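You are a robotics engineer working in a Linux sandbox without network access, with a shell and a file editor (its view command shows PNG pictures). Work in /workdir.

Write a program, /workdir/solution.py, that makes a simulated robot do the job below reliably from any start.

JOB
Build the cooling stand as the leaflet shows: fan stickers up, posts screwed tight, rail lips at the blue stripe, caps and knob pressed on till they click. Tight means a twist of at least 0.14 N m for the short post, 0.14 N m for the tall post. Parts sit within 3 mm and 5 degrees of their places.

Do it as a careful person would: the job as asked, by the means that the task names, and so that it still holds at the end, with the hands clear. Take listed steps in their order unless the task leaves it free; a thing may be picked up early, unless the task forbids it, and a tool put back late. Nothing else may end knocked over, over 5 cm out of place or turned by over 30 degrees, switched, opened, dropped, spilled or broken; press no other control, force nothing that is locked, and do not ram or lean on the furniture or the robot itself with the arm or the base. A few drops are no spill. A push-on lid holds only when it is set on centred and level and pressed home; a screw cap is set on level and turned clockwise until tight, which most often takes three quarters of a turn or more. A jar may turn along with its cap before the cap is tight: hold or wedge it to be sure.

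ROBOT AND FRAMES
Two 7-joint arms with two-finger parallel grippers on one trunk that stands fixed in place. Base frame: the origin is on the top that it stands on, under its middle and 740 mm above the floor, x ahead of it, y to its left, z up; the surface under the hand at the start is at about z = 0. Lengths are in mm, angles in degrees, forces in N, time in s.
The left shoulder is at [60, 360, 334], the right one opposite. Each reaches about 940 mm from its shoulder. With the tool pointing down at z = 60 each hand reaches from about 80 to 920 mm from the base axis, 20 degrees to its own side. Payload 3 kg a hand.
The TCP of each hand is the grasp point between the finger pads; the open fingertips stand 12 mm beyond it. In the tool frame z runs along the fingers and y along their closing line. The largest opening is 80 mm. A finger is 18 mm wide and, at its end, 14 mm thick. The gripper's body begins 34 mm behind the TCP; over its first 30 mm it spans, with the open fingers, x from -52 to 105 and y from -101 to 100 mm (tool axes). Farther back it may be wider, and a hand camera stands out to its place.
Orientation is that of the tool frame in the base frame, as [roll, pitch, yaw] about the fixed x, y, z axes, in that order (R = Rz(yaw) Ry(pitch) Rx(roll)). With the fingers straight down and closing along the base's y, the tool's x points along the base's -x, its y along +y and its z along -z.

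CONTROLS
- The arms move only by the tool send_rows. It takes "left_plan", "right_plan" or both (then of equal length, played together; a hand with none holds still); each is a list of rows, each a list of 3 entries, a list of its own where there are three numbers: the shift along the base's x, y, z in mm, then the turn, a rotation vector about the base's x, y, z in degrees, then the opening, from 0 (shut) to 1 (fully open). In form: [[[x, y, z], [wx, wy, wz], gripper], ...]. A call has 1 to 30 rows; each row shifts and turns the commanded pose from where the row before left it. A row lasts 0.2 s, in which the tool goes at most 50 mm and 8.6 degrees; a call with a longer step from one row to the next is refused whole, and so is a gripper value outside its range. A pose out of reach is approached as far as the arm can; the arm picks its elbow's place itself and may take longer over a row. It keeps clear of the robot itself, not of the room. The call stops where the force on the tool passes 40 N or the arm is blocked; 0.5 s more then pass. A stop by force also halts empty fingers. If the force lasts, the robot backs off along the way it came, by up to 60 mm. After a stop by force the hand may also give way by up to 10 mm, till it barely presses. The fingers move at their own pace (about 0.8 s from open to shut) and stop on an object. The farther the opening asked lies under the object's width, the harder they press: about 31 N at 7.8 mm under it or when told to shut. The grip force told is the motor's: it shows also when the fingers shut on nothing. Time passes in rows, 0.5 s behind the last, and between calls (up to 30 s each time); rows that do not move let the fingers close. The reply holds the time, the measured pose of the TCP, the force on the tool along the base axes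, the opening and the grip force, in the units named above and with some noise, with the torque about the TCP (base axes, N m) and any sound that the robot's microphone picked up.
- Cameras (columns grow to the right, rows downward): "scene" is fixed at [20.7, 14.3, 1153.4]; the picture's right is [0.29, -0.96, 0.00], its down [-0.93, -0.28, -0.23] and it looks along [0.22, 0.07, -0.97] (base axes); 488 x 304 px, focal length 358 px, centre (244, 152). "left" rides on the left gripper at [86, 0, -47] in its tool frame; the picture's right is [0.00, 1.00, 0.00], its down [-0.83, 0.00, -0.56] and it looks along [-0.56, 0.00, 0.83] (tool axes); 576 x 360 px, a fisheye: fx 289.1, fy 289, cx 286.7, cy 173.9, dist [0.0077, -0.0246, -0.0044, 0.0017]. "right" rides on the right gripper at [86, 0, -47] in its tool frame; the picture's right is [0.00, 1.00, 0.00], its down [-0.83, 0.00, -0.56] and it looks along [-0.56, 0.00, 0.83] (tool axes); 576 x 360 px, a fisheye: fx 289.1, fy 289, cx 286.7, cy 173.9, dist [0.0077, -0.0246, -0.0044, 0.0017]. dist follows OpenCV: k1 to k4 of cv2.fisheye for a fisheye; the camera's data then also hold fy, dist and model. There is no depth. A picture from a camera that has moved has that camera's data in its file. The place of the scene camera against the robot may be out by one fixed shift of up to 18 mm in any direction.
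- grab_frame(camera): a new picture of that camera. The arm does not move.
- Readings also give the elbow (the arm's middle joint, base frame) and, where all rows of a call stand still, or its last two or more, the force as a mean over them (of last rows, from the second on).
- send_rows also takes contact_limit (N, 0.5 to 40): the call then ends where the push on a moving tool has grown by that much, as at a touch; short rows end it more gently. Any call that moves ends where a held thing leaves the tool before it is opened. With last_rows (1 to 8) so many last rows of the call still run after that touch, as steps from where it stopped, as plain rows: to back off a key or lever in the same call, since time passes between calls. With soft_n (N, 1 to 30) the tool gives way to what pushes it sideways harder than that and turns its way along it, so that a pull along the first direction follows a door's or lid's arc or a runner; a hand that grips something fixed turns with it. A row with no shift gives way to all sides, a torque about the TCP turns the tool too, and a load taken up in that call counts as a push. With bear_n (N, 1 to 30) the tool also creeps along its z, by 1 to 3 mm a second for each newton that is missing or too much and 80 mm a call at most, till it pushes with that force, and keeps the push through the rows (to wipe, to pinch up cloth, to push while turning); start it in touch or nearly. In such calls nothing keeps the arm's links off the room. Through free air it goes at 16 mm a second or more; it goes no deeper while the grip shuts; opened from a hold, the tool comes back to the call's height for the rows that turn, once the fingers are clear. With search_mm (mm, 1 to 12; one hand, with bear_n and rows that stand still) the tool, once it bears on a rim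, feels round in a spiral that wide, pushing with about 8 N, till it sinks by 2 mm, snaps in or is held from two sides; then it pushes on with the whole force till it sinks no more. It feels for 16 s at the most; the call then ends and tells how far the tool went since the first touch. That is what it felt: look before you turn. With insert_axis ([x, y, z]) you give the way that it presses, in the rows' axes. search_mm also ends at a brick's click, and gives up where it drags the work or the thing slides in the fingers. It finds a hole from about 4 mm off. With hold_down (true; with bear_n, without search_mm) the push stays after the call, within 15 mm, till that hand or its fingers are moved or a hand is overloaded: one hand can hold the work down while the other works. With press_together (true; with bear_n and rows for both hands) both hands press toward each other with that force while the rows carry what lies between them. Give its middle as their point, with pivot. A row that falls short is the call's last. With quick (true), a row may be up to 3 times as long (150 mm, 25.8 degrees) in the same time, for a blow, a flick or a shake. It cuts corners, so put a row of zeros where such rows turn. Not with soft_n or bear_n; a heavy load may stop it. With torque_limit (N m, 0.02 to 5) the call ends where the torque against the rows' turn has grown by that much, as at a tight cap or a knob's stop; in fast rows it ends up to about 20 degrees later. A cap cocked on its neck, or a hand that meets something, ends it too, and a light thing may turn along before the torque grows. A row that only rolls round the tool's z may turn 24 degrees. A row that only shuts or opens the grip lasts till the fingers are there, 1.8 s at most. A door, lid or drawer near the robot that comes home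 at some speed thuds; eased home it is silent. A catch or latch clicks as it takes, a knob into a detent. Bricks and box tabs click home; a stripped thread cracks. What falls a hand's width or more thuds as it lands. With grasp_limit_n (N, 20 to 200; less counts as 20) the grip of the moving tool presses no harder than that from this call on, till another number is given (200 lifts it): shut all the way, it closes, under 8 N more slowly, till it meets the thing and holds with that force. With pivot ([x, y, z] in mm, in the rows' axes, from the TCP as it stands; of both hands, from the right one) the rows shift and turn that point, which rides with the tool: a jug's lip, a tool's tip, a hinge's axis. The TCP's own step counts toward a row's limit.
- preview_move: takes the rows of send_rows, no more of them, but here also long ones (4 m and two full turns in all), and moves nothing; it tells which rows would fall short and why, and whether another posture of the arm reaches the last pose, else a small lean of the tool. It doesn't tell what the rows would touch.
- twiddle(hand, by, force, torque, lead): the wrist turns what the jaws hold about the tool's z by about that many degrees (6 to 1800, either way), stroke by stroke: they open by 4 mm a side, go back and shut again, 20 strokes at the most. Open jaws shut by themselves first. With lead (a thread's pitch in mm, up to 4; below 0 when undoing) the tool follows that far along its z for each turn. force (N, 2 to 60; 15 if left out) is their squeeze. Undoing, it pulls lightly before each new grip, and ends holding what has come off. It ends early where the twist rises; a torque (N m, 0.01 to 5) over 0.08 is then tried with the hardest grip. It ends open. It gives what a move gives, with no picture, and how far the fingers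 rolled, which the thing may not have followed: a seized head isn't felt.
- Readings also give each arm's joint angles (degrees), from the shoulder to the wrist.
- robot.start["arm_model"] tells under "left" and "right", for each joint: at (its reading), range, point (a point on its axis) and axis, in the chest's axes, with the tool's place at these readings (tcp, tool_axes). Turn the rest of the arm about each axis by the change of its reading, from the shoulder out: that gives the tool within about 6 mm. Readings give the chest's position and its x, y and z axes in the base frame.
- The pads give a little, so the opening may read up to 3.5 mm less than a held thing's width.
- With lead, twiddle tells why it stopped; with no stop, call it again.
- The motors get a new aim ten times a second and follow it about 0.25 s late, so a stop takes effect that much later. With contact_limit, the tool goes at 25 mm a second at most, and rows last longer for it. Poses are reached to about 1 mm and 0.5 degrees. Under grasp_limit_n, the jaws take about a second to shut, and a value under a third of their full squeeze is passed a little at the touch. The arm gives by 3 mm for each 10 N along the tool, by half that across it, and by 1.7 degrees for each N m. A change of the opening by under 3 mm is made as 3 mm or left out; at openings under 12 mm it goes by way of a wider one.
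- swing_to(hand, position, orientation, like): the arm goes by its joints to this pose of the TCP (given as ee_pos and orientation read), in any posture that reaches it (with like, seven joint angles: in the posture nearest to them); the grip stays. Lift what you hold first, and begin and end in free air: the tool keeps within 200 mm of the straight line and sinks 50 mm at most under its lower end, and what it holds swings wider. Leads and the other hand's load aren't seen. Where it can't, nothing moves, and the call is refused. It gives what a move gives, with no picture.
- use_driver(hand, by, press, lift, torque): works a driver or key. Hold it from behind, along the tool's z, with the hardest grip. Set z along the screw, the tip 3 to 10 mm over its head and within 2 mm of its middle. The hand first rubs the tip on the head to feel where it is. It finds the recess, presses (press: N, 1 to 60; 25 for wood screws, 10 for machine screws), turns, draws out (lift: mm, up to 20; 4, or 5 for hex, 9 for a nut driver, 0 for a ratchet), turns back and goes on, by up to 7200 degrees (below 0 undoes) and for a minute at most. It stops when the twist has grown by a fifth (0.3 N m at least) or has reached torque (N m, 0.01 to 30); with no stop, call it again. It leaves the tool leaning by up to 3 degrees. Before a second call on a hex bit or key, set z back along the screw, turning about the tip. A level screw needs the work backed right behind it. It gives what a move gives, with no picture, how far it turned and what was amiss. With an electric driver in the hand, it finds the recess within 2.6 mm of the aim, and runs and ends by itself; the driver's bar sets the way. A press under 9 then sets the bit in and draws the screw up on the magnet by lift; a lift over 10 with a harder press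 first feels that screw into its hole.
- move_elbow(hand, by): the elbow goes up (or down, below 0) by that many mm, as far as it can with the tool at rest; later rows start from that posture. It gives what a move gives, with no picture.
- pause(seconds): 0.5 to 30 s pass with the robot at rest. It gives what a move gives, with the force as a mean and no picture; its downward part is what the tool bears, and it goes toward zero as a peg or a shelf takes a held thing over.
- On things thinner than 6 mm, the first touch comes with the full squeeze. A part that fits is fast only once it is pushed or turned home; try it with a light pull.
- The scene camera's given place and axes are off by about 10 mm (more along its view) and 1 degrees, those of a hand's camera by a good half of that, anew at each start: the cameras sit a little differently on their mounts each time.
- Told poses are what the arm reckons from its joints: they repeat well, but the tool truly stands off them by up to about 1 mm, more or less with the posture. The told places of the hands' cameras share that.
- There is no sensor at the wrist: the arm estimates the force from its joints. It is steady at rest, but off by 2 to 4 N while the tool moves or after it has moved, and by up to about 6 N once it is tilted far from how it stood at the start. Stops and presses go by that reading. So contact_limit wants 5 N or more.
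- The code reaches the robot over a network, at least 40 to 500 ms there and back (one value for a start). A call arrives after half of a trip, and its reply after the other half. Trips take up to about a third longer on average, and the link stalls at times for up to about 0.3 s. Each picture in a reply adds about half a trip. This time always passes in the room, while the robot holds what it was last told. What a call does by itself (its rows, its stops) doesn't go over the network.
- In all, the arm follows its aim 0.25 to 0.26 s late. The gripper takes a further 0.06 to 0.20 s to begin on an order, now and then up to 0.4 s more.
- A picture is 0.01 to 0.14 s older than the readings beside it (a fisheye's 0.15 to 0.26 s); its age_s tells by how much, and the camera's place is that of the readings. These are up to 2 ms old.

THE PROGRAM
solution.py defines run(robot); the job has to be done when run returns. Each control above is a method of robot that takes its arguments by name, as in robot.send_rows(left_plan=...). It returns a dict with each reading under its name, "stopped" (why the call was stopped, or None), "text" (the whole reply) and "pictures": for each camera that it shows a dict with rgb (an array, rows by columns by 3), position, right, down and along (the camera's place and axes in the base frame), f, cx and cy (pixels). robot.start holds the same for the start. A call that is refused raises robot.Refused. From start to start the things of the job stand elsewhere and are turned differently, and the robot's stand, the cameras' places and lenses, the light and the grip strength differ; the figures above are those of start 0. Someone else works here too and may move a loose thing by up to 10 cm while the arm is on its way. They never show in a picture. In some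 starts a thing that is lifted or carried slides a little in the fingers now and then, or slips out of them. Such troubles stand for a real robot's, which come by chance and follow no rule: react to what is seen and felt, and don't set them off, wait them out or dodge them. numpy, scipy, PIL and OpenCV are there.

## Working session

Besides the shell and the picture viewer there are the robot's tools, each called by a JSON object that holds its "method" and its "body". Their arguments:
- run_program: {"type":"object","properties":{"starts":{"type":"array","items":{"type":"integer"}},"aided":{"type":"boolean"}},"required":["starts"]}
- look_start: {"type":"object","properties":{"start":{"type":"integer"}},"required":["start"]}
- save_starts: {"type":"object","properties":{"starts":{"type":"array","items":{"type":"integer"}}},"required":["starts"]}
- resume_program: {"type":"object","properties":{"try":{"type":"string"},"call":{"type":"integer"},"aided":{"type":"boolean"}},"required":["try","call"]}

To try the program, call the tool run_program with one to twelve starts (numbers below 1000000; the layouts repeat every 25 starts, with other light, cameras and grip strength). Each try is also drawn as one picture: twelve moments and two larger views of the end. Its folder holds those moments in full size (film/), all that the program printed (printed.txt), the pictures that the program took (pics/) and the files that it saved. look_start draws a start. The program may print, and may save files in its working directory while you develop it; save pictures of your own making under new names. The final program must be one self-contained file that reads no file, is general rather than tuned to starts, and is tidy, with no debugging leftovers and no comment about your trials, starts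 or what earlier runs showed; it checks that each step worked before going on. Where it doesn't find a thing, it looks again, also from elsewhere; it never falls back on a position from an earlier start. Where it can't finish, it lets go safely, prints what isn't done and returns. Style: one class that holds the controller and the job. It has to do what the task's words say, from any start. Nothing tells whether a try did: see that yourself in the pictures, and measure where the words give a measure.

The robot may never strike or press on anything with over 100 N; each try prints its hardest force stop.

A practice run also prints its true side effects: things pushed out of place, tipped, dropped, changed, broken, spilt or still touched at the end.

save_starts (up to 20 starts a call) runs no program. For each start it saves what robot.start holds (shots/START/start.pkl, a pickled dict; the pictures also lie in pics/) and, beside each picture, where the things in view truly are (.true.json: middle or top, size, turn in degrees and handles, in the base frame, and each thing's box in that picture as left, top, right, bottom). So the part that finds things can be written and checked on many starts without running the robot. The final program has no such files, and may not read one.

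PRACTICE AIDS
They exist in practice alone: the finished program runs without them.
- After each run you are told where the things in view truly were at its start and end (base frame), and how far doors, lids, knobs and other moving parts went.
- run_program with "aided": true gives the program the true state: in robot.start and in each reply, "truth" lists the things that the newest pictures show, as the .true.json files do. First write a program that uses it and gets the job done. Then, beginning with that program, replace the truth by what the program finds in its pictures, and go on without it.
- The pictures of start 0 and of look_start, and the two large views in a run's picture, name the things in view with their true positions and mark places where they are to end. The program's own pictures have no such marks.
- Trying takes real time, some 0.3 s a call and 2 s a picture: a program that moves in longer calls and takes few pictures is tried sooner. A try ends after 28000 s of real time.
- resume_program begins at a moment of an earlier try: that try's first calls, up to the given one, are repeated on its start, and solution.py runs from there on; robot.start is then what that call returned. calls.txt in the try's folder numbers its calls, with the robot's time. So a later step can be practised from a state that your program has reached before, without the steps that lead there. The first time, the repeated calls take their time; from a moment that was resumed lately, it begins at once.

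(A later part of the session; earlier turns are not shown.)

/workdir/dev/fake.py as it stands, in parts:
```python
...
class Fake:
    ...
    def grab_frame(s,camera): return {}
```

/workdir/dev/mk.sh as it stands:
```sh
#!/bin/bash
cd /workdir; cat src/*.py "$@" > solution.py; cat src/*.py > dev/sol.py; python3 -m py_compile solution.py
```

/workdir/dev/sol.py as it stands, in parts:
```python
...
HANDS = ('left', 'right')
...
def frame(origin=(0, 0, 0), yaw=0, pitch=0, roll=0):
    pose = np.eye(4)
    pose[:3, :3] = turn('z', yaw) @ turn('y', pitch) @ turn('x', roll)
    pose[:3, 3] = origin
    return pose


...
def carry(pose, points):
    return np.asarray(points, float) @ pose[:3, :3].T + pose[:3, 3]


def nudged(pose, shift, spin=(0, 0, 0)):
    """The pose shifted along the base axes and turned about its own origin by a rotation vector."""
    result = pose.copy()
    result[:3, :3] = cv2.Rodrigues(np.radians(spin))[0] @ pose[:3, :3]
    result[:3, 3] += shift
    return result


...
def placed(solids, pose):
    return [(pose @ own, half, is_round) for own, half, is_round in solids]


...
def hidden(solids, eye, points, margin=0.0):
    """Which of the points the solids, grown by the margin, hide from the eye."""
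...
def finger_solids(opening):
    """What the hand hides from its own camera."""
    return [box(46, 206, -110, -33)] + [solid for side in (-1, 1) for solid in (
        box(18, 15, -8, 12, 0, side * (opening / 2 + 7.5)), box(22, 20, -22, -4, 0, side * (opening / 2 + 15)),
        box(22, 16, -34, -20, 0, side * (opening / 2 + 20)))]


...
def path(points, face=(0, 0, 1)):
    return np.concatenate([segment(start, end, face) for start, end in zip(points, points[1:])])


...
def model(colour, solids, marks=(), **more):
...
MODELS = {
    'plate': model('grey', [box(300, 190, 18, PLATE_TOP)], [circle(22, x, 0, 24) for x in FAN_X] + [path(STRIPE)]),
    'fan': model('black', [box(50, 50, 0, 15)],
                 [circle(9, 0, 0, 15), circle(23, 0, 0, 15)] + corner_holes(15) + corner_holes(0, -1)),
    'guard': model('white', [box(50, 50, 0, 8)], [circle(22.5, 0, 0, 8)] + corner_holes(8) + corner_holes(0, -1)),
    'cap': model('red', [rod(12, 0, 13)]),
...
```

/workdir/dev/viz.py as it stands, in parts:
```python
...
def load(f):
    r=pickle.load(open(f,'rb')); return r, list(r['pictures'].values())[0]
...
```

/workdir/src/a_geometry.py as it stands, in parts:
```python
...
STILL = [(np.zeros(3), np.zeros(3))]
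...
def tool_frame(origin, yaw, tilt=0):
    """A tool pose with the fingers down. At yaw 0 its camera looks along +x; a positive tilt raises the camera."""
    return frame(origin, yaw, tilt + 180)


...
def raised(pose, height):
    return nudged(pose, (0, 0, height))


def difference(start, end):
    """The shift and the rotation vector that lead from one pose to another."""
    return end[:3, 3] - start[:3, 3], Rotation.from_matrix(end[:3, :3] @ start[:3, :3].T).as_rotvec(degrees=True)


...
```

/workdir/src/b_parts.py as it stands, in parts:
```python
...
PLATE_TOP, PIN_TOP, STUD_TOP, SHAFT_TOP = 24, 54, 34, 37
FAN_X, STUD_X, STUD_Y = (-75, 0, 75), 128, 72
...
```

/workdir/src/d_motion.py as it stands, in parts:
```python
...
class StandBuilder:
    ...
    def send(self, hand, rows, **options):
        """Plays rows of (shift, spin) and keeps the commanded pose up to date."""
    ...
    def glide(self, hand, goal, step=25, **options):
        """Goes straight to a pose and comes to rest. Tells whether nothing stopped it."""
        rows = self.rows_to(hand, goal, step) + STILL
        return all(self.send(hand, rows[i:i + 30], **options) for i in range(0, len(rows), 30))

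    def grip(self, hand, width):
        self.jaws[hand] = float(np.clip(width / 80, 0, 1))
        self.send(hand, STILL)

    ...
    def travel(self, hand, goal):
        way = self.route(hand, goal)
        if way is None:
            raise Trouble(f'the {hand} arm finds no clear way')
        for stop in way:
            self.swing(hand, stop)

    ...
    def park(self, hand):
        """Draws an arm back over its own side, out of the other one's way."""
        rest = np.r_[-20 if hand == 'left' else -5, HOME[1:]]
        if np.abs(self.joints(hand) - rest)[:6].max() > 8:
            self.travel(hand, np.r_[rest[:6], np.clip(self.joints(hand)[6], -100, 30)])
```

View /workdir/m2.png

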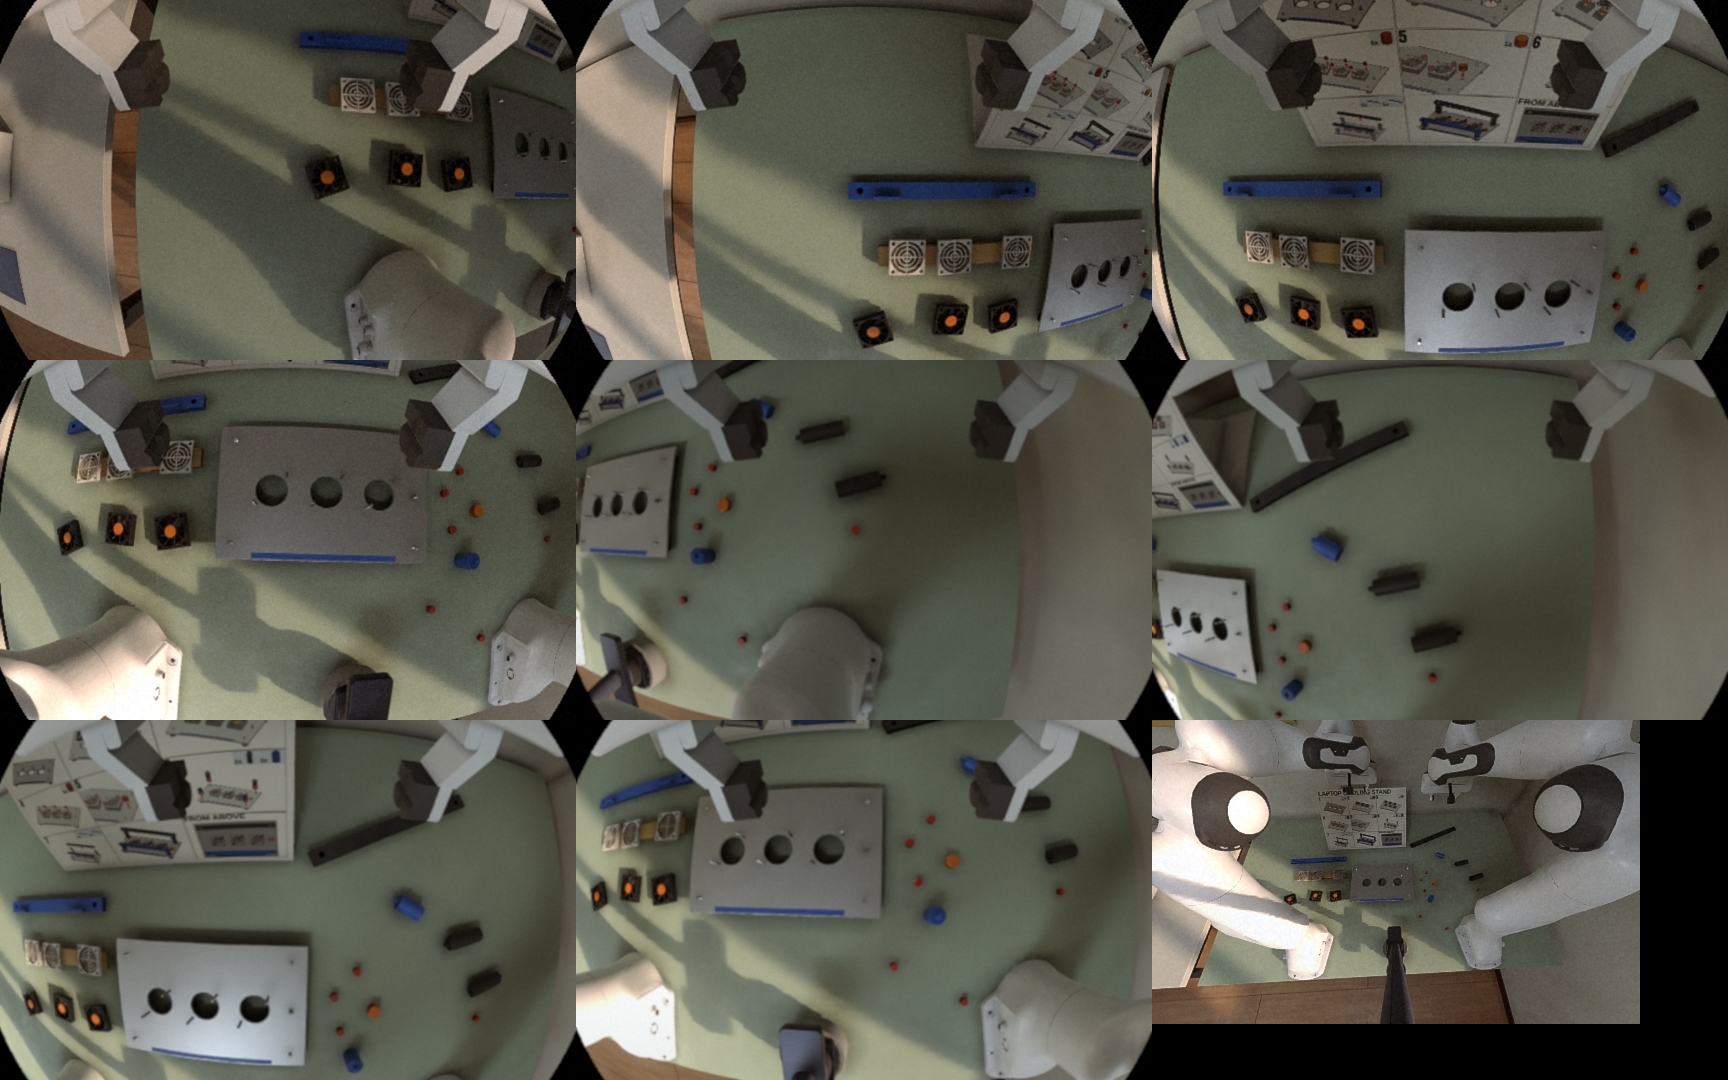

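View /workdir/m.png

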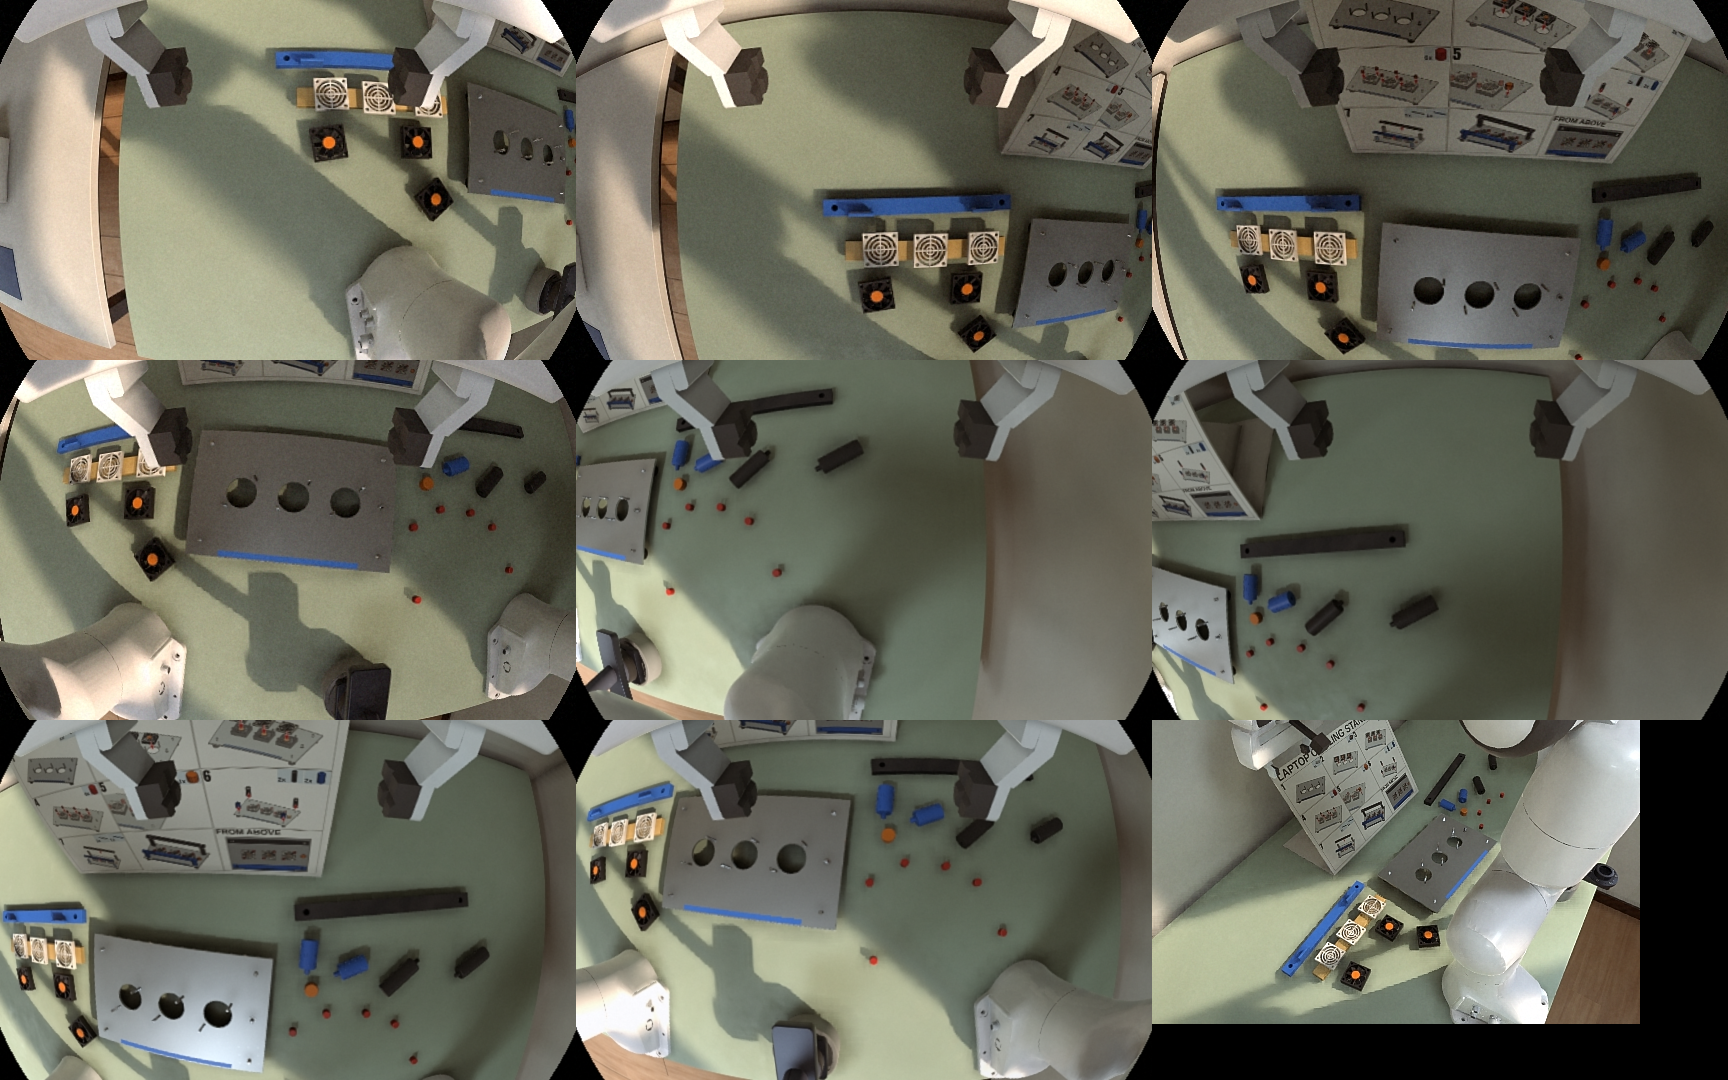

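```bash
cd /workdir && cat > src/c_pictures.py <<'E'
# ---------------------------------------------------------------------------------------------------- pictures

def project(view, local):
    """Pixels of points that are given in the fisheye camera's own frame."""
    radius = np.hypot(local[..., 0], local[..., 1]) + 1e-9
    angle = np.arctan2(radius, local[..., 2])
    bent = angle * np.polyval([*view.dist[::-1], 1], angle * angle) / radius
    return local[..., :2] * bent[..., None] * view.focal + view.centre


def in_picture(view, pixels, border=4):
    size = np.array(view.rgb.shape[1::-1])
    return ((pixels > border) & (pixels < size - border)).all(-1) & (norm(pixels - view.centre, axis=-1) < 290 - border)


def sample(image, pixels, how=cv2.INTER_LINEAR):
    spots = pixels.reshape(len(pixels), -1, 2).astype(np.float32)
    return cv2.remap(image, spots, None, how).reshape(pixels.shape[:-1] + image.shape[2:])


def altered(pose, x):
    """The pose moved in its own frame by three shifts and three turns."""
    return pose @ nudged(np.eye(4), x[:3], x[3:6])


def seen_edges(view, camera, model, pose, blockers):
    """The model's edge samples that the camera sees as outline or marks."""
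    edges, eye = model.edges, carry(inv(pose), camera[:3, 3])
    facing = np.einsum('nkj,nj->nk', edges[:, 2:], eye - edges[:, 0]) > 0
    shown = facing[:, 0] != facing[:, 1]
    for i, solid in enumerate(model.solids):
        others = shown & (model.owner != i)
        shown[others] = ~hidden([solid], eye, edges[others, 0], 0.3)
    edges = edges[shown]
    edges = edges[in_picture(view, project(view, carry(inv(camera) @ pose, edges[:, 0])))]
    return edges[~hidden(blockers, camera[:3, 3], carry(pose, edges[:, 0]), 1.0)]


def find_edges(view, image, relative, edges, reach):
    """Looks across each edge sample for a step in the image. Gives its pixel, the way across, and if it was found."""
    pixels = project(view, carry(relative, edges[:, 0]))
    along = project(view, carry(relative, edges[:, 0] + 0.1 * edges[:, 1])) - pixels
    along /= norm(along, axis=1, keepdims=True) + 1e-9
    across = along[:, ::-1] * [1, -1]
    steps = np.arange(-reach - 1.5, reach + 1.6, 0.5)
    spots = (pixels[:, None, None] + steps[:, None, None] * across[:, None, None]
             + np.array([-1.5, -0.5, 0.5, 1.5])[:, None] * along[:, None, None])
    strip = np.atleast_3d(sample(image, spots, cv2.INTER_CUBIC).mean(2))
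    slope, steps = norm(strip[:, 3:] - strip[:, :-3], axis=2), steps[:-3] + 0.75
    peaks = (slope[:, 1:-1] >= slope[:, :-2]) & (slope[:, 1:-1] >= slope[:, 2:])
    best = (slope[:, 1:-1] * peaks * np.exp(-0.5 * (steps[1:-1] / reach) ** 2)).argmax(1)
    rows = np.arange(len(edges))
    before, top, after = (slope[rows, best + k] for k in range(3))
    offset = steps[best + 1] + np.clip(0.25 * (before - after) / (before - 2 * top + after - 1e-9), -0.5, 0.5)
    return pixels + offset[:, None] * across, across, peaks[rows, best] & (top > 7)


def fit_edges(views, model, scene, spread, reaches, image=lambda view: view.rgb):
    """Finds the numbers x for which the model's edges fall on those of the pictures.

    scene(x, view) gives the poses of the camera and of the model, and spread how far each number may be from zero.
    The result holds x, how unsure each number is, the share of the edges in view that matched, and their count.
    """
    def relative(values, view):
        camera, pose = scene(values, view)
        return inv(camera) @ pose

    def misses(values):
        return np.concatenate([((project(view, carry(relative(values, view), points)) - pixels) * across).sum(1)
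                               for view, points, pixels, across in matches])

    spread = np.asarray(spread, float)
    x, free = np.zeros(len(spread)), np.eye(len(spread))[spread > 0] * spread
    for reach in reaches:
        matches, count = [], 0
        for view in views:
            camera, pose = scene(x, view)
            edges = seen_edges(view, camera, model, pose, view.blockers)
            if len(edges):
                pixels, across, found = find_edges(view, image(view), inv(camera) @ pose, edges, reach)
                matches.append((view, edges[found, 0], pixels[found], across[found]))
                count += len(edges)
        if not count:
            return Record(x=x, doubt=spread, share=0.0, count=0)
        miss = misses(x)
        slopes = np.stack([(misses(x + 0.01 * step) - miss) / 0.01 for step in free], axis=1)
        here, move, scale = x[spread > 0] / spread[spread > 0], np.zeros(len(free)), max(reach / 4, 0.4)
        for softness in (3, 2, 1.5, 1, 1, 1):
            weights = 1 / (1 + ((miss + slopes @ move) / (softness * scale)) ** 2) / (3 * scale) ** 2
            certainty = slopes.T @ (slopes * weights[:, None]) + np.eye(len(free))
            move = -np.linalg.solve(certainty, slopes.T @ (weights * miss) + here)
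        x = x + move @ free
    miss = np.abs(misses(x))
    return Record(x=x, doubt=np.sqrt(np.diag(inv(certainty))) @ free, share=(miss < 1).sum() / count, count=count,
                  miss=np.median(miss) if len(miss) else 9)


E
dev/mk.sh
cat > dev/data.py <<'E'
import sys,time; sys.path.insert(0,'/workdir/dev')
import numpy as np, pickle, cv2
from sol import *
from viz import grid
np.set_printoptions(suppress=True,precision=2,linewidth=190)
def mkview(r,hand):
    p=r['pictures'][hand]; told=np.eye(4); told[:3,:3]=np.array([p['right'],p['down'],p['along']]).T; told[:3,3]=p['position']
    ro,pi,ya=r[hand+'_orientation']; tool=frame(r[hand+'_ee_pos'],ya,pi,ro)
    return Record(hand=hand,rgb=p['rgb'].astype(np.float32),told=told,tool=tool,focal=np.array([p['f'],p['fy']]),centre=np.array([p['cx'],p['cy']]),dist=list(p['dist']),
       blockers=placed(finger_solids(r[hand+'_gripper_width']),tool),tag=r.get('tag'),r=r)
def dataset(n):
    st,log,truth=pickle.load(open(f'/workdir/runs/008_start{n}/data.pkl','rb'))
    return st,[mkview(r,r['hand']) for r in log],truth
E
cat > dev/t6.py <<'E'
from data import *
out={}
for n in (1,4,11,13,14,16,22,23):
    st,views,truth=dataset(n)
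    pl=[t for t in truth if t['name']=='cooler plate'][0]; P0=frame(pl['centre'][:2]+[0],pl['yaw'])
    for h in HANDS:
        V=[v for v in views if v.hand==h and v.tag=='cal']
        t=time.time()
        f=fit_edges(V,MODELS['plate'],lambda x,v:(altered(v.told,x[6:]),altered(P0,x)),[10,10,0,0,0,3,6,6,6,1,1,1],(14,12,8,6,4,3,2,2))
        P=altered(P0,f.x); M=altered(np.eye(4),f.x[6:]); out[n,h]=(P,M)
        print(n,h[0],len(V),f.x[[0,1,5]],f.x[6:],f.doubt[[0,1,6,7,8]],round(f.share,2),f.count,round(f.miss,2),round(time.time()-t,1))
        res=[]
        for v in V:
            g=fit_edges([v],MODELS['plate'],lambda x,v:(v.told@M,altered(P,x)),[1,1,1,.2,.2,.2],(2,2)); res.append(np.r_[g.x,g.miss])
        print('     rms',np.sqrt((np.array(res)**2).mean(0)), 'cam in tool',(inv(V[0].tool)@V[0].told@M)[:3,3], V[0].focal)
pickle.dump(out,open('/workdir/dev/cal.pkl','wb'))
E
python3 dev/t6.py
```

```text
1 l 5 [-0.23  0.03 -0.02] [ 0.46  1.56 -1.06 -0.54 -0.38  0.44] [0.06 0.04 0.41 0.26 0.09] 0.9 2937 0.18 0.3
     rms [0.06 0.05 0.22 0.05 0.02 0.03 0.16] cam in tool [ 85.69   1.32 -49.81] [289.1 289. ]
1 r 5 [-0.51  0.04  0.05] [-1.97  0.82  5.35  0.27 -0.3  -0.18] [0.06 0.04 0.4  0.21 0.09] 0.93 2989 0.19 0.3
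     rms [0.21 0.07 0.12 0.04 0.04 0.03 0.18] cam in tool [ 82.    -3.08 -44.  ] [289.1 289. ]
4 l 4 [-0.49 -0.43 -0.47] [  2.61  -6.3  -11.83  -0.24  -0.05   0.81] [0.07 0.05 0.6  0.31 0.1 ] 0.9 2470 0.18 0.2
     rms [0.15 0.27 0.12 0.11 0.02 0.03 0.19] cam in tool [ 98.24   3.61 -54.12] [289.1 289. ]
4 r 5 [-0.24  0.2  -0.75] [ 8.68  1.73 11.25  0.14 -0.26  0.36] [0.07 0.04 0.42 0.2  0.08] 0.91 2996 0.24 0.3
     rms [0.2  0.13 0.1  0.04 0.07 0.03 0.21] cam in tool [ 78.03   7.88 -39.4 ] [289.1 289. ]
11 l 5 [-0.07 -0.92 -0.07] [  0.96  -0.68 -11.68  -0.01   0.09   0.05] [0.06 0.05 0.54 0.27 0.1 ] 0.9 3054 0.23 0.3
     rms [0.14 0.21 0.4  0.07 0.07 0.03 0.2 ] cam in tool [ 93.31   2.02 -57.27] [289.1 289. ]
11 r 5 [-0.23 -0.69  0.7 ] [ 2.78 -2.15  0.45 -0.43  0.17 -0.49] [0.06 0.04 0.55 0.24 0.09] 0.86 3071 0.25 0.3
     rms [0.17 0.2  0.16 0.07 0.04 0.04 0.24] cam in tool [ 87.07   1.63 -46.31] [289.1 289. ]
13 l 5 [ 0.25 -0.78 -0.41] [-2.49  7.39  9.9  -0.27  0.05 -0.37] [0.06 0.04 0.44 0.25 0.08] 0.91 2980 0.2 0.3
     rms [0.06 0.12 0.18 0.04 0.06 0.02 0.19] cam in tool [ 74.59  -1.18 -43.6 ] [289.1 289. ]
13 r 5 [-0.08 -0.82 -0.85] [ 3.59 -0.33 -4.07 -0.23 -0.09  0.7 ] [0.06 0.04 0.49 0.26 0.1 ] 0.91 3075 0.25 0.3
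     rms [0.12 0.08 0.21 0.07 0.08 0.03 0.23] cam in tool [ 88.2    2.46 -50.93] [289.1 289. ]
14 l 5 [-0.   -0.2   0.03] [ 4.35 -5.26  7.81 -0.13  0.08 -0.65] [0.06 0.04 0.44 0.23 0.09] 0.93 3074 0.24 0.3
     rms [0.13 0.13 0.11 0.06 0.06 0.05 0.21] cam in tool [ 86.42   5.36 -38.63] [289.1 289. ]
14 r 5 [-0.2  -0.19 -0.  ] [ 4.76 -4.55  2.1   0.06  0.29 -0.42] [0.07 0.04 0.44 0.21 0.09] 0.88 3064 0.27 0.3
     rms [0.21 0.15 0.16 0.07 0.08 0.06 0.24] cam in tool [ 88.31   3.76 -43.26] [289.1 289. ]
16 l 5 [-0.33  0.48  1.67] [-3.38  0.01 11.37 -0.29  0.23 -1.84] [0.06 0.04 0.5  0.21 0.09] 0.91 3009 0.24 0.3
     rms [0.07 0.16 0.13 0.11 0.09 0.06 0.2 ] cam in tool [ 79.81  -2.35 -38.5 ] [289.1 289. ]
16 r 5 [-0.42  0.09  0.43] [-2.21  0.22  3.37 -0.47  0.36 -0.82] [0.06 0.04 0.49 0.24 0.09] 0.91 3045 0.24 0.3
     rms [0.14 0.22 0.26 0.06 0.06 0.05 0.2 ] cam in tool [ 83.7   -3.02 -44.89] [289.1 289. ]
22 l 5 [-0.23  0.31  0.64] [-0.92  1.48 -7.98 -0.47  0.17 -0.03] [0.06 0.05 0.57 0.26 0.1 ] 0.83 3006 0.23 0.3
     rms [0.06 0.31 0.13 0.1  0.02 0.02 0.23] cam in tool [ 89.49   0.43 -55.28] [289.1 289. ]
22 r 5 [-0.18  0.09  0.3 ] [-2.34 -1.7  -7.03 -0.29 -0.51 -0.23] [0.06 0.05 0.51 0.26 0.1 ] 0.85 3068 0.22 0.3
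     rms [0.15 0.28 0.14 0.08 0.06 0.04 0.21] cam in tool [ 90.8   -3.   -52.25] [289.1 289. ]
23 l 4 [-0.07 -0.26 -0.53] [-2.57  5.64  5.42  0.18 -0.44 -0.12] [0.07 0.06 0.53 0.27 0.09] 0.93 2392 0.22 0.2
     rms [0.1  0.23 0.12 0.08 0.04 0.03 0.18] cam in tool [ 78.45  -1.65 -46.68] [289.1 289. ]
23 r 5 [-0.45  0.06 -0.76] [ 2.12  6.44 -8.53 -0.17  0.05 -0.05] [0.06 0.04 0.47 0.25 0.1 ] 0.93 2938 0.21 0.3
     rms [0.18 0.08 0.19 0.05 0.04 0.03 0.19] cam in tool [ 85.08   1.39 -58.23] [289.1 289. ]
```

```bash
cd /workdir && cat > dev/t6.py <<'E'
from data import *
out={}
for n in (1,4,11,13,14,16,22,23):
    st,views,truth=dataset(n)
    pl=[t for t in truth if t['name']=='cooler plate'][0]; P0=frame(pl['centre'][:2]+[0],pl['yaw'])
    for h in HANDS:
      for sel in ('all','survey'):
        V=[v for v in views if v.hand==h and (sel=='all' or v.tag==sel)]
        t=time.time()
        f=fit_edges(V,MODELS['plate'],lambda x,v:(altered(v.told,x[6:]),altered(P0,x)),[10,10,0,0,0,3,6,6,8,1,1,1],(14,12,8,6,4,3,2,2))
        P=altered(P0,f.x); M=altered(np.eye(4),f.x[6:])
        if sel=='all': out[n,h]=(P,M)
        print(n,h[0],len(V),f.x[[0,1,5]],f.x[6:],f.doubt[[0,1,5,6,7,8]],round(f.share,2),f.count,round(f.miss,2))
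pickle.dump(out,open('/workdir/dev/cal.pkl','wb'))
E
python3 dev/t6.py
```

```text
1 l 9 [-0.24  0.07  0.24] [-0.07  1.34 -1.06 -0.59 -0.24  0.21] [0.06 0.04 0.04 0.11 0.16 0.08] 0.88 5267 0.21
1 l 4 [1.67 0.59 0.19] [ 0.32  0.34 -1.17 -0.49 -0.28  0.22] [5.15 5.14 0.07 5.14 5.15 0.41] 0.86 2335 0.2
1 r 9 [-0.47  0.05  0.19] [-2.61  0.79  5.37  0.26 -0.15 -0.28] [0.06 0.04 0.03 0.1  0.15 0.08] 0.89 5268 0.22
1 r 4 [ 0.62 -1.15  0.24] [-1.2   0.66  5.91  0.35 -0.12 -0.3 ] [5.14 5.14 0.07 5.13 5.13 0.44] 0.84 2283 0.24
4 l 8 [-0.5  -0.41 -0.03] [  2.17  -6.86 -11.78  -0.35   0.06   0.38] [0.06 0.05 0.04 0.15 0.18 0.09] 0.9 4825 0.21
4 l 4 [1.12 3.92 0.01] [  1.51  -1.35 -11.24  -0.22  -0.03   0.38] [5.15 5.14 0.06 5.13 5.13 0.29] 0.9 2320 0.21
4 r 9 [-0.31  0.18 -0.16] [ 8.03  1.75 11.22  0.16 -0.08 -0.18] [0.06 0.04 0.03 0.12 0.15 0.08] 0.89 4811 0.27
4 r 4 [ 6.25 -2.46 -0.07] [ 1.85  1.34 10.76  0.36 -0.17 -0.27] [5.17 5.17 0.07 5.13 5.14 0.66] 0.88 1843 0.29
11 l 9 [-0.05 -0.9  -0.1 ] [  0.85  -0.44 -11.73   0.03   0.11   0.11] [0.06 0.05 0.04 0.14 0.19 0.1 ] 0.85 4766 0.25
11 l 4 [1.16 0.27 0.01] [  0.77   0.46 -12.77  -0.01   0.12   0.12] [5.17 5.18 0.08 5.13 5.15 0.81] 0.86 1704 0.32
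11 r 9 [-0.14 -0.63  0.04] [ 3.88 -1.53  0.44 -0.29 -0.1   0.09] [0.06 0.04 0.04 0.14 0.13 0.08] 0.86 5560 0.3
11 r 4 [3.07 0.08 0.04] [ 1.27 -0.04  0.51 -0.15 -0.15  0.11] [5.11 5.13 0.06 5.11 5.11 0.23] 0.86 2464 0.36
13 l 9 [ 0.26 -0.8  -0.28] [-2.49  7.08  9.88 -0.35  0.06 -0.48] [0.05 0.04 0.03 0.13 0.13 0.08] 0.89 5342 0.22
13 l 4 [-0.98 -6.82 -0.27] [-0.57  2.74 10.25 -0.15 -0.01 -0.46] [5.14 5.17 0.06 5.14 5.13 0.31] 0.87 2390 0.24
13 r 9 [-0.09 -0.83 -0.3 ] [ 3.2  -0.39 -4.09 -0.24  0.03  0.16] [0.06 0.04 0.04 0.13 0.16 0.09] 0.9 5509 0.33
13 r 4 [ 2.41 -0.18 -0.26] [ 1.16  1.12 -3.19 -0.14  0.03  0.12] [5.11 5.11 0.06 5.1  5.12 0.4 ] 0.89 2429 0.35
14 l 9 [-0.19 -0.16 -0.36] [ 4.87 -5.17  7.82 -0.13 -0.03 -0.28] [0.06 0.04 0.03 0.12 0.13 0.08] 0.89 5526 0.26
14 l 4 [-4.23 -3.68 -0.35] [ 2.09 -0.65  8.03 -0.02 -0.14 -0.27] [5.13 5.16 0.06 5.14 5.14 0.21] 0.86 2445 0.21
14 r 9 [-0.25 -0.2  -0.39] [ 5.48 -4.59  2.13  0.04  0.12 -0.08] [0.06 0.04 0.03 0.13 0.16 0.09] 0.84 4944 0.3
14 r 4 [-3.95 -3.37 -0.45] [ 2.82 -0.39  1.19  0.13 -0.03 -0.13] [5.14 5.17 0.08 5.12 5.14 0.73] 0.79 1858 0.34
16 l 9 [-0.01  0.41 -0.07] [-1.21  0.03 11.31 -0.29 -0.35 -0.28] [0.06 0.04 0.04 0.15 0.16 0.09] 0.85 4636 0.33
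16 l 4 [ 1.39 -0.47 -0.2 ] [-1.32  0.31 11.22 -0.16 -0.4  -0.23] [5.15 5.14 0.07 5.11 5.14 0.61] 0.86 1632 0.22
16 r 9 [-0.37  0.16 -0.09] [-0.91  0.03  3.39 -0.51  0.05 -0.37] [0.06 0.04 0.04 0.14 0.15 0.08] 0.87 5046 0.26
16 r 4 [-1.35 -1.03 -0.06] [ 0.61 -0.4   3.69 -0.42  0.01 -0.38] [5.14 5.15 0.07 5.14 5.14 0.4 ] 0.79 2002 0.29
22 l 9 [-0.12  0.29  0.49] [-0.89  1.37 -7.94 -0.5   0.16  0.11] [0.06 0.04 0.03 0.14 0.15 0.09] 0.86 5540 0.23
22 l 4 [ 0.65 -1.76  0.45] [-0.23  0.6  -7.33 -0.34  0.05  0.12] [5.16 5.15 0.06 5.14 5.15 0.28] 0.91 2538 0.22
22 r 9 [-0.14  0.08  0.46] [-2.78 -1.34 -7.07 -0.21 -0.41 -0.37] [0.06 0.05 0.04 0.13 0.16 0.09] 0.87 5281 0.24
22 r 4 [-1.89 -0.33  0.48] [-0.03 -0.18 -7.29 -0.04 -0.52 -0.39] [5.1  5.12 0.07 5.12 5.11 0.48] 0.92 2208 0.24
23 l 8 [-0.08 -0.25 -0.32] [-3.19  5.41  5.47  0.12 -0.29 -0.28] [0.06 0.05 0.04 0.15 0.18 0.09] 0.89 4594 0.26
23 l 4 [ 4.03 -1.42 -0.32] [-1.41  1.6   5.71  0.14 -0.33 -0.28] [5.15 5.15 0.07 5.13 5.14 0.29] 0.86 2200 0.32
23 r 9 [-0.43  0.03 -0.53] [ 1.84  6.31 -8.51 -0.2   0.13 -0.25] [0.06 0.04 0.04 0.13 0.18 0.09] 0.89 4688 0.22
23 r 4 [ 5.52  0.75 -0.34] [ 1.27  2.15 -9.62 -0.07  0.07 -0.35] [5.19 5.15 0.1  5.13 5.14 0.78] 0.87 1787 0.31
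```

```bash
cd /workdir && cat > dev/exp_common.py <<'E'


import pickle
np.set_printoptions(suppress=True,precision=2,linewidth=190)
def mkview(r,hand):
    p=r['pictures'][hand]; told=np.eye(4); told[:3,:3]=np.array([p['right'],p['down'],p['along']]).T; told[:3,3]=p['position']
    ro,pi,ya=r[hand+'_orientation']; tool=frame(r[hand+'_ee_pos'],ya,pi,ro)
    return Record(hand=hand,rgb=p['rgb'].astype(np.float32),told=told,tool=tool,focal=np.array([p['f'],p['fy']]),centre=np.array([p['cx'],p['cy']]),dist=list(p['dist']),
       blockers=placed(finger_solids(r[hand+'_gripper_width']),tool))
NAMES={'small fan':'fan','fan guard':'guard','pin cap':'cap','speed knob':'knob'}
class X(StandBuilder):
    def setup(s,n):
        cal=pickle.load(open('/workdir/dev/cal.pkl','rb')); truth=pickle.load(open(f'/workdir/runs/008_start{n}/data.pkl','rb'))[2]
        s.plate=cal[n,'left'][0]; s.mount={h:cal[n,h][1] for h in HANDS}; s.log=[]
        for t in truth:
            k=NAMES.get(t['name'],t['name'])
            if k=='leaflet': s.leaflet=frame(t['centre'][:2]+[0],t['yaw'])@frame((0,-96,0))
            elif k in MODELS:
                P=frame(t['centre'][:2]+[t['foot_top_z'][0]+.3],t['yaw'])
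                if t['tilt']==90: P=frame(t['centre'][:2]+[12.8],t['yaw'],90)@frame((0,0,-t['size'][2]/2))
                s.parts.append(Record(kind=k,model=MODELS[k],pose=P,grasp=None))
    def say(s,h,tag):
        n=s.now; extra=[l for l in n['text'].split('\n') if not l.startswith(('left_','right_','chest','t:'))]
        print(f"{tag}: t{n['t']:.0f} p",carry(inv(s.plate),s.pose(h)[:3,3]),'F',n[h+'_contact_force'],'T',n[h+'_torque'],'w',n[h+'_gripper_width'],n[h+'_grip_force'],' | '.join(extra))
    def look(s,h,tag=''):
        r={**s.now,**s.robot.grab_frame(camera=h)}; r['tag']=tag; r['hand']=h; r['grasp']=s.held[h] and s.held[h].grasp; s.log.append(r); v=mkview(r,h); v.truth=r.get('truth'); return v
    def settle(s,h,goal):
        for k in range(3):
            d,w=difference(s.pose(h),goal)
            if norm(d)<.15 and norm(w)<.15: break
            s.send(h,[(d,w)]+STILL)
    def best(s,h,tools,up=70):
        o=[(s.reach(h,[raised(T,up),T]),T) for T in tools]; (c,q),T=min(o,key=lambda o:o[0][0]); print('cost',[round(x[0][0],1) for x in o]); return q,T
    def pick(s,h,part,tools,width):
        q,T=s.best(h,tools); s.grip(h,width); s.travel(h,q); s.look(h,'hover '+part.kind)
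        s.glide(h,raised(T,15)); s.glide(h,T,step=8); s.settle(h,T); s.look(h,'at '+part.kind); s.grip(h,0); s.say(h,'closed')
        part.grasp=inv(s.pose(h))@part.pose; part.pose=None; s.held[h]=part; s.look(h,'held '+part.kind)
        s.glide(h,raised(T,70)); s.say(h,'lifted')
    def measure(s,h,spread=(2,1,1,1,1,1)):
        part=s.held[h]; v=s.look(h,'over '+part.kind); cam=v.told@s.mount[h]
        f=fit_edges([v],part.model,lambda x,v:(cam,v.tool@altered(part.grasp,x)),spread,(6,4,3,2,2)); part.grasp=altered(part.grasp,f.x)
        v.blockers=v.blockers+placed(part.model.solids,v.tool@part.grasp)+[so for p in s.parts if p.pose is not None for so in placed(p.model.solids,p.pose)]
        g=fit_edges([v],MODELS['plate'],lambda x,v:(cam,altered(s.plate,x)),[2,2,.3,.1,.1,1],(6,4,3,2,2))
        print('  hand',f.x,f.doubt,round(f.share,2),f.count,' plate',g.x,round(g.share,2),g.count)
        return altered(s.plate,g.x)
    def dump(s): pickle.dump(s.log,open('log.pkl','wb'))
E
cat > dev/exp_fan.py <<'E'
def run(robot):
    s=X(robot); s.setup(22); h='left'
    try:
        for k in HANDS: P=s.pose(k); s.glide(k, nudged(P,(0,0,max(0,340-P[2,3]))))
        s.park('right')
        for kind,z,tcp in (('fan',24,14),('guard',39,13.5)):
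          for i,part in enumerate([p for p in s.parts if p.kind==kind]):
            s.pick(h,part,[part.pose@tool_frame((0,0,tcp),a) for a in ((0,90,180,270) if kind=='fan' else (90,270))],66)
            seats=[frame((FAN_X[i],0,z),a) for a in (0,90,180,270)]
            seats=[S for S in seats if abs((S@inv(part.grasp))[1,1])>.9]
            up=PIN_TOP-z+4
            q,T=s.best(h,[s.plate@S@inv(part.grasp) for S in seats],up+25); S=min(seats,key=lambda S:norm(s.plate@S@inv(part.grasp)-T))
            s.travel(h,q); s.measure(h); s.glide(h,raised(T,up)); plate=s.measure(h)
            T=plate@S@frame((0,[0,.8,1.8][i],0))@inv(part.grasp); s.settle(h,raised(T,up)); s.say(h,'above')
            if i==0: s.glide(h,raised(T,1),step=3,contact_limit=8); s.say(h,'down')
            s.send(h,STILL*12,bear_n=8); s.say(h,'bear')
            if s.pose(h)[2,3]>T[2,3]+3: s.send(h,STILL*10,bear_n=10,search_mm=4); s.say(h,'search')
            if s.pose(h)[2,3]>T[2,3]+3: s.send(h,STILL*12,bear_n=10); s.say(h,'bear')
            print('left to go',s.pose(h)[2,3]-T[2,3]); s.look(h,'down'); s.grip(h,60); s.say(h,'open'); part.pose=s.plate@S; s.held[h]=None
            s.glide(h,raised(s.aim[h],70)); s.look(h,'done')
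    finally: s.dump()
E
dev/mk.sh dev/exp_common.py dev/exp_fan.py
```

```text
(no output)
```

{"method": "run_program", "body": {"starts": [22], "aided": true}}

```text
start 22: the program crashed; ended at 5 s after 4 calls; force stops 0; side effects: none; picture: runs/009_start22/film.png
truly, at the start (base frame, mm): cooler plate middle [294.0, 94.0, 27.0], turned -96.0 degrees; small fan middle [205.0, 312.0, 8.0], turned 128.0 degrees; fan guard middle [360.0, 320.0, 16.0], turned -90.0 degrees; small fan middle [294.0, 342.0, 8.0], turned -91.0 degrees; fan guard middle [360.0, 405.0, 16.0], turned -90.0 degrees; small fan middle [289.0, 483.0, 8.0], turned 9.0 degrees; fan guard middle [363.0, 479.0, 16.0], turned -87.0 degrees; lipped rail middle [426.0, 417.0, 14.0], turned -89.0 degrees; plain rail middle [450.0, -240.0, 7.0], turned -86.0 degrees; pin cap middle [254.0, -93.0, 7.0], turned -143.0 degrees; pin cap middle [284.0, -145.0, 7.0], turned -172.0 degrees; pin cap middle [281.0, -208.0, 7.0], turned 20.0 degrees; pin cap middle [258.0, -259.0, 7.0], turned -90.0 degrees; short post middle [375.0, -116.0, 13.0], turned 175.0 degrees; short post middle [357.0, -177.0, 13.0], turned 112.0 degrees; tall post middle [342.0, -261.0, 13.0], turned -50.0 degrees
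truly, at the end (base frame, mm): cooler plate middle [294.0, 94.0, 27.0], turned -96.0 degrees; small fan middle [205.0, 312.0, 8.0], turned 128.0 degrees; fan guard middle [360.0, 320.0, 16.0], turned -90.0 degrees; small fan middle [294.0, 342.0, 8.0], turned -91.0 degrees; fan guard middle [360.0, 405.0, 16.0], turned -90.0 degrees; small fan middle [289.0, 483.0, 8.0], turned 9.0 degrees; fan guard middle [363.0, 479.0, 16.0], turned -87.0 degrees; lipped rail middle [426.0, 417.0, 14.0], turned -89.0 degrees; plain rail middle [450.0, -240.0, 7.0], turned -86.0 degrees; pin cap middle [254.0, -93.0, 7.0], turned -143.0 degrees; pin cap middle [140.0, -101.0, 7.0], turned 50.0 degrees; pin cap middle [284.0, -145.0, 7.0], turned -172.0 degrees; pin cap middle [281.0, -208.0, 7.0], turned 20.0 degrees; pin cap middle [180.0, -306.0, 7.0], turned -68.0 degrees; pin cap middle [258.0, -259.0, 7.0], turned -90.0 degrees; short post middle [375.0, -116.0, 13.0], turned 175.0 degrees
cost [inf, inf, inf, inf]
Traceback (most recent call last):
  File "solution.py", line 700, in run
    s.pick(h,part,[part.pose@tool_frame((0,0,tcp),a) for a in ((0,90,180,270) if kind=='fan' else (90,270))],66)
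    ~~~~~~^^^^^^^^^^^^^^^^^^^^^^^^^^^^^^^^^^^^^^^^^^^^^^^^^^^^^^^^^^^^^^^^^^^^^^^^^^^^^^^^^^^^^^^^^^^^^^^^^^^^^^
  File "solution.py", line 681, in pick
    q,T=s.best(h,tools); s.grip(h,width); s.travel(h,q); s.look(h,'hover '+part.kind)
                                          ~~~~~~~~^^^^^
  File "solution.py", line 626, in travel
    way = self.route(hand, goal)
  File "solution.py", line 582, in route
    above = postures(hand, raised(tool_pose(hand, end), height), self.limits)
                                  ~~~~~~~~~^^^^^^^^^^^
  File "solution.py", line 179, in tool_pose
    pose[:3, 3], pose[:3, :3] = arm_frames(hand, joints)[-1]
                                ~~~~~~~~~~^^^^^^^^^^^^^^
  File "solution.py", line 167, in arm_frames
    angles = np.asarray(joints) * JOINT_SIGN + JOINT_ZERO
             ~~~~~~~~~~~~~~~~~~~^~~~~~~~~~~~
TypeError: unsupported operand type(s) for *: 'NoneType' and 'int'
```

```bash
cd /workdir && ls shots/3 shots/3/* && cat > dev/layouts.py <<'E'
import json,glob,pickle,collections
out={}
for n in range(25):
    T={}
    for f in glob.glob(f'/workdir/shots/{n}/**/*.true.json',recursive=True):
        d=json.load(open(f)); d=d if isinstance(d,list) else d.get('things',d)
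        for t in d: T[t['name'],tuple(t['centre'])]=t
    for f in glob.glob(f'/workdir/runs/008_start{n}/data.pkl'):
        for t in pickle.load(open(f,'rb'))[2]: T[t['name'],tuple(t['centre'])]=t
    out[n]=list(T.values()); c=collections.Counter(t['name'] for t in out[n]); print(n,len(out[n]),[ (t['centre'][:2],t['yaw']) for t in out[n] if t['name']=='cooler plate'], 'leaflet' in c)
pickle.dump(out,open('/workdir/dev/layouts.pkl','wb'))
E
python3 dev/layouts.py
```

```text
shots/3/start.pkl

shots/3:
pics
start.pkl

shots/3/pics:
000_left.json
000_left.png
000_left.true.json
000_right.json
000_right.png
000_right.true.json
000_scene.json
000_scene.png
000_scene.true.json
0 16 [([222.0, 151.0], -176.0)] True
1 21 [([256.0, 40.0], 173.0)] True
2 16 [([300.0, 250.0], -90.0)] False
3 16 [([297.0, 13.0], -86.0)] False
4 18 [([257.0, 155.0], -89.0)] False
5 15 [([289.0, 66.0], -172.0)] True
6 16 [([278.0, 45.0], -91.0)] False
7 16 [([300.0, 150.0], -90.0)] True
8 16 [([249.0, -39.0], -177.0)] False
9 16 [([272.0, 38.0], 7.0)] False
10 16 [([258.0, 48.0], -3.0)] False
11 17 [([308.0, -146.0], -93.0)] False
12 16 [([209.0, 157.0], -179.0)] False
13 20 [([303.0, 49.0], -91.0)] False
14 21 [([299.0, 180.0], 91.0)] True
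15 16 [([237.0, -85.0], -3.0)] False
16 18 [([195.0, -51.0], -98.0)] False
17 16 [([237.0, 0.0], 15.0)] False
18 16 [([300.0, 0.0], -90.0)] False
19 16 [([247.0, 88.0], -17.0)] False
20 16 [([292.0, -39.0], 2.0)] False
21 16 [([262.0, -27.0], 12.0)] False
22 19 [([294.0, 94.0], -96.0)] False
23 19 [([227.0, 131.0], 176.0)] False
24 16 [([275.0, 120.0], -95.0)] False
```

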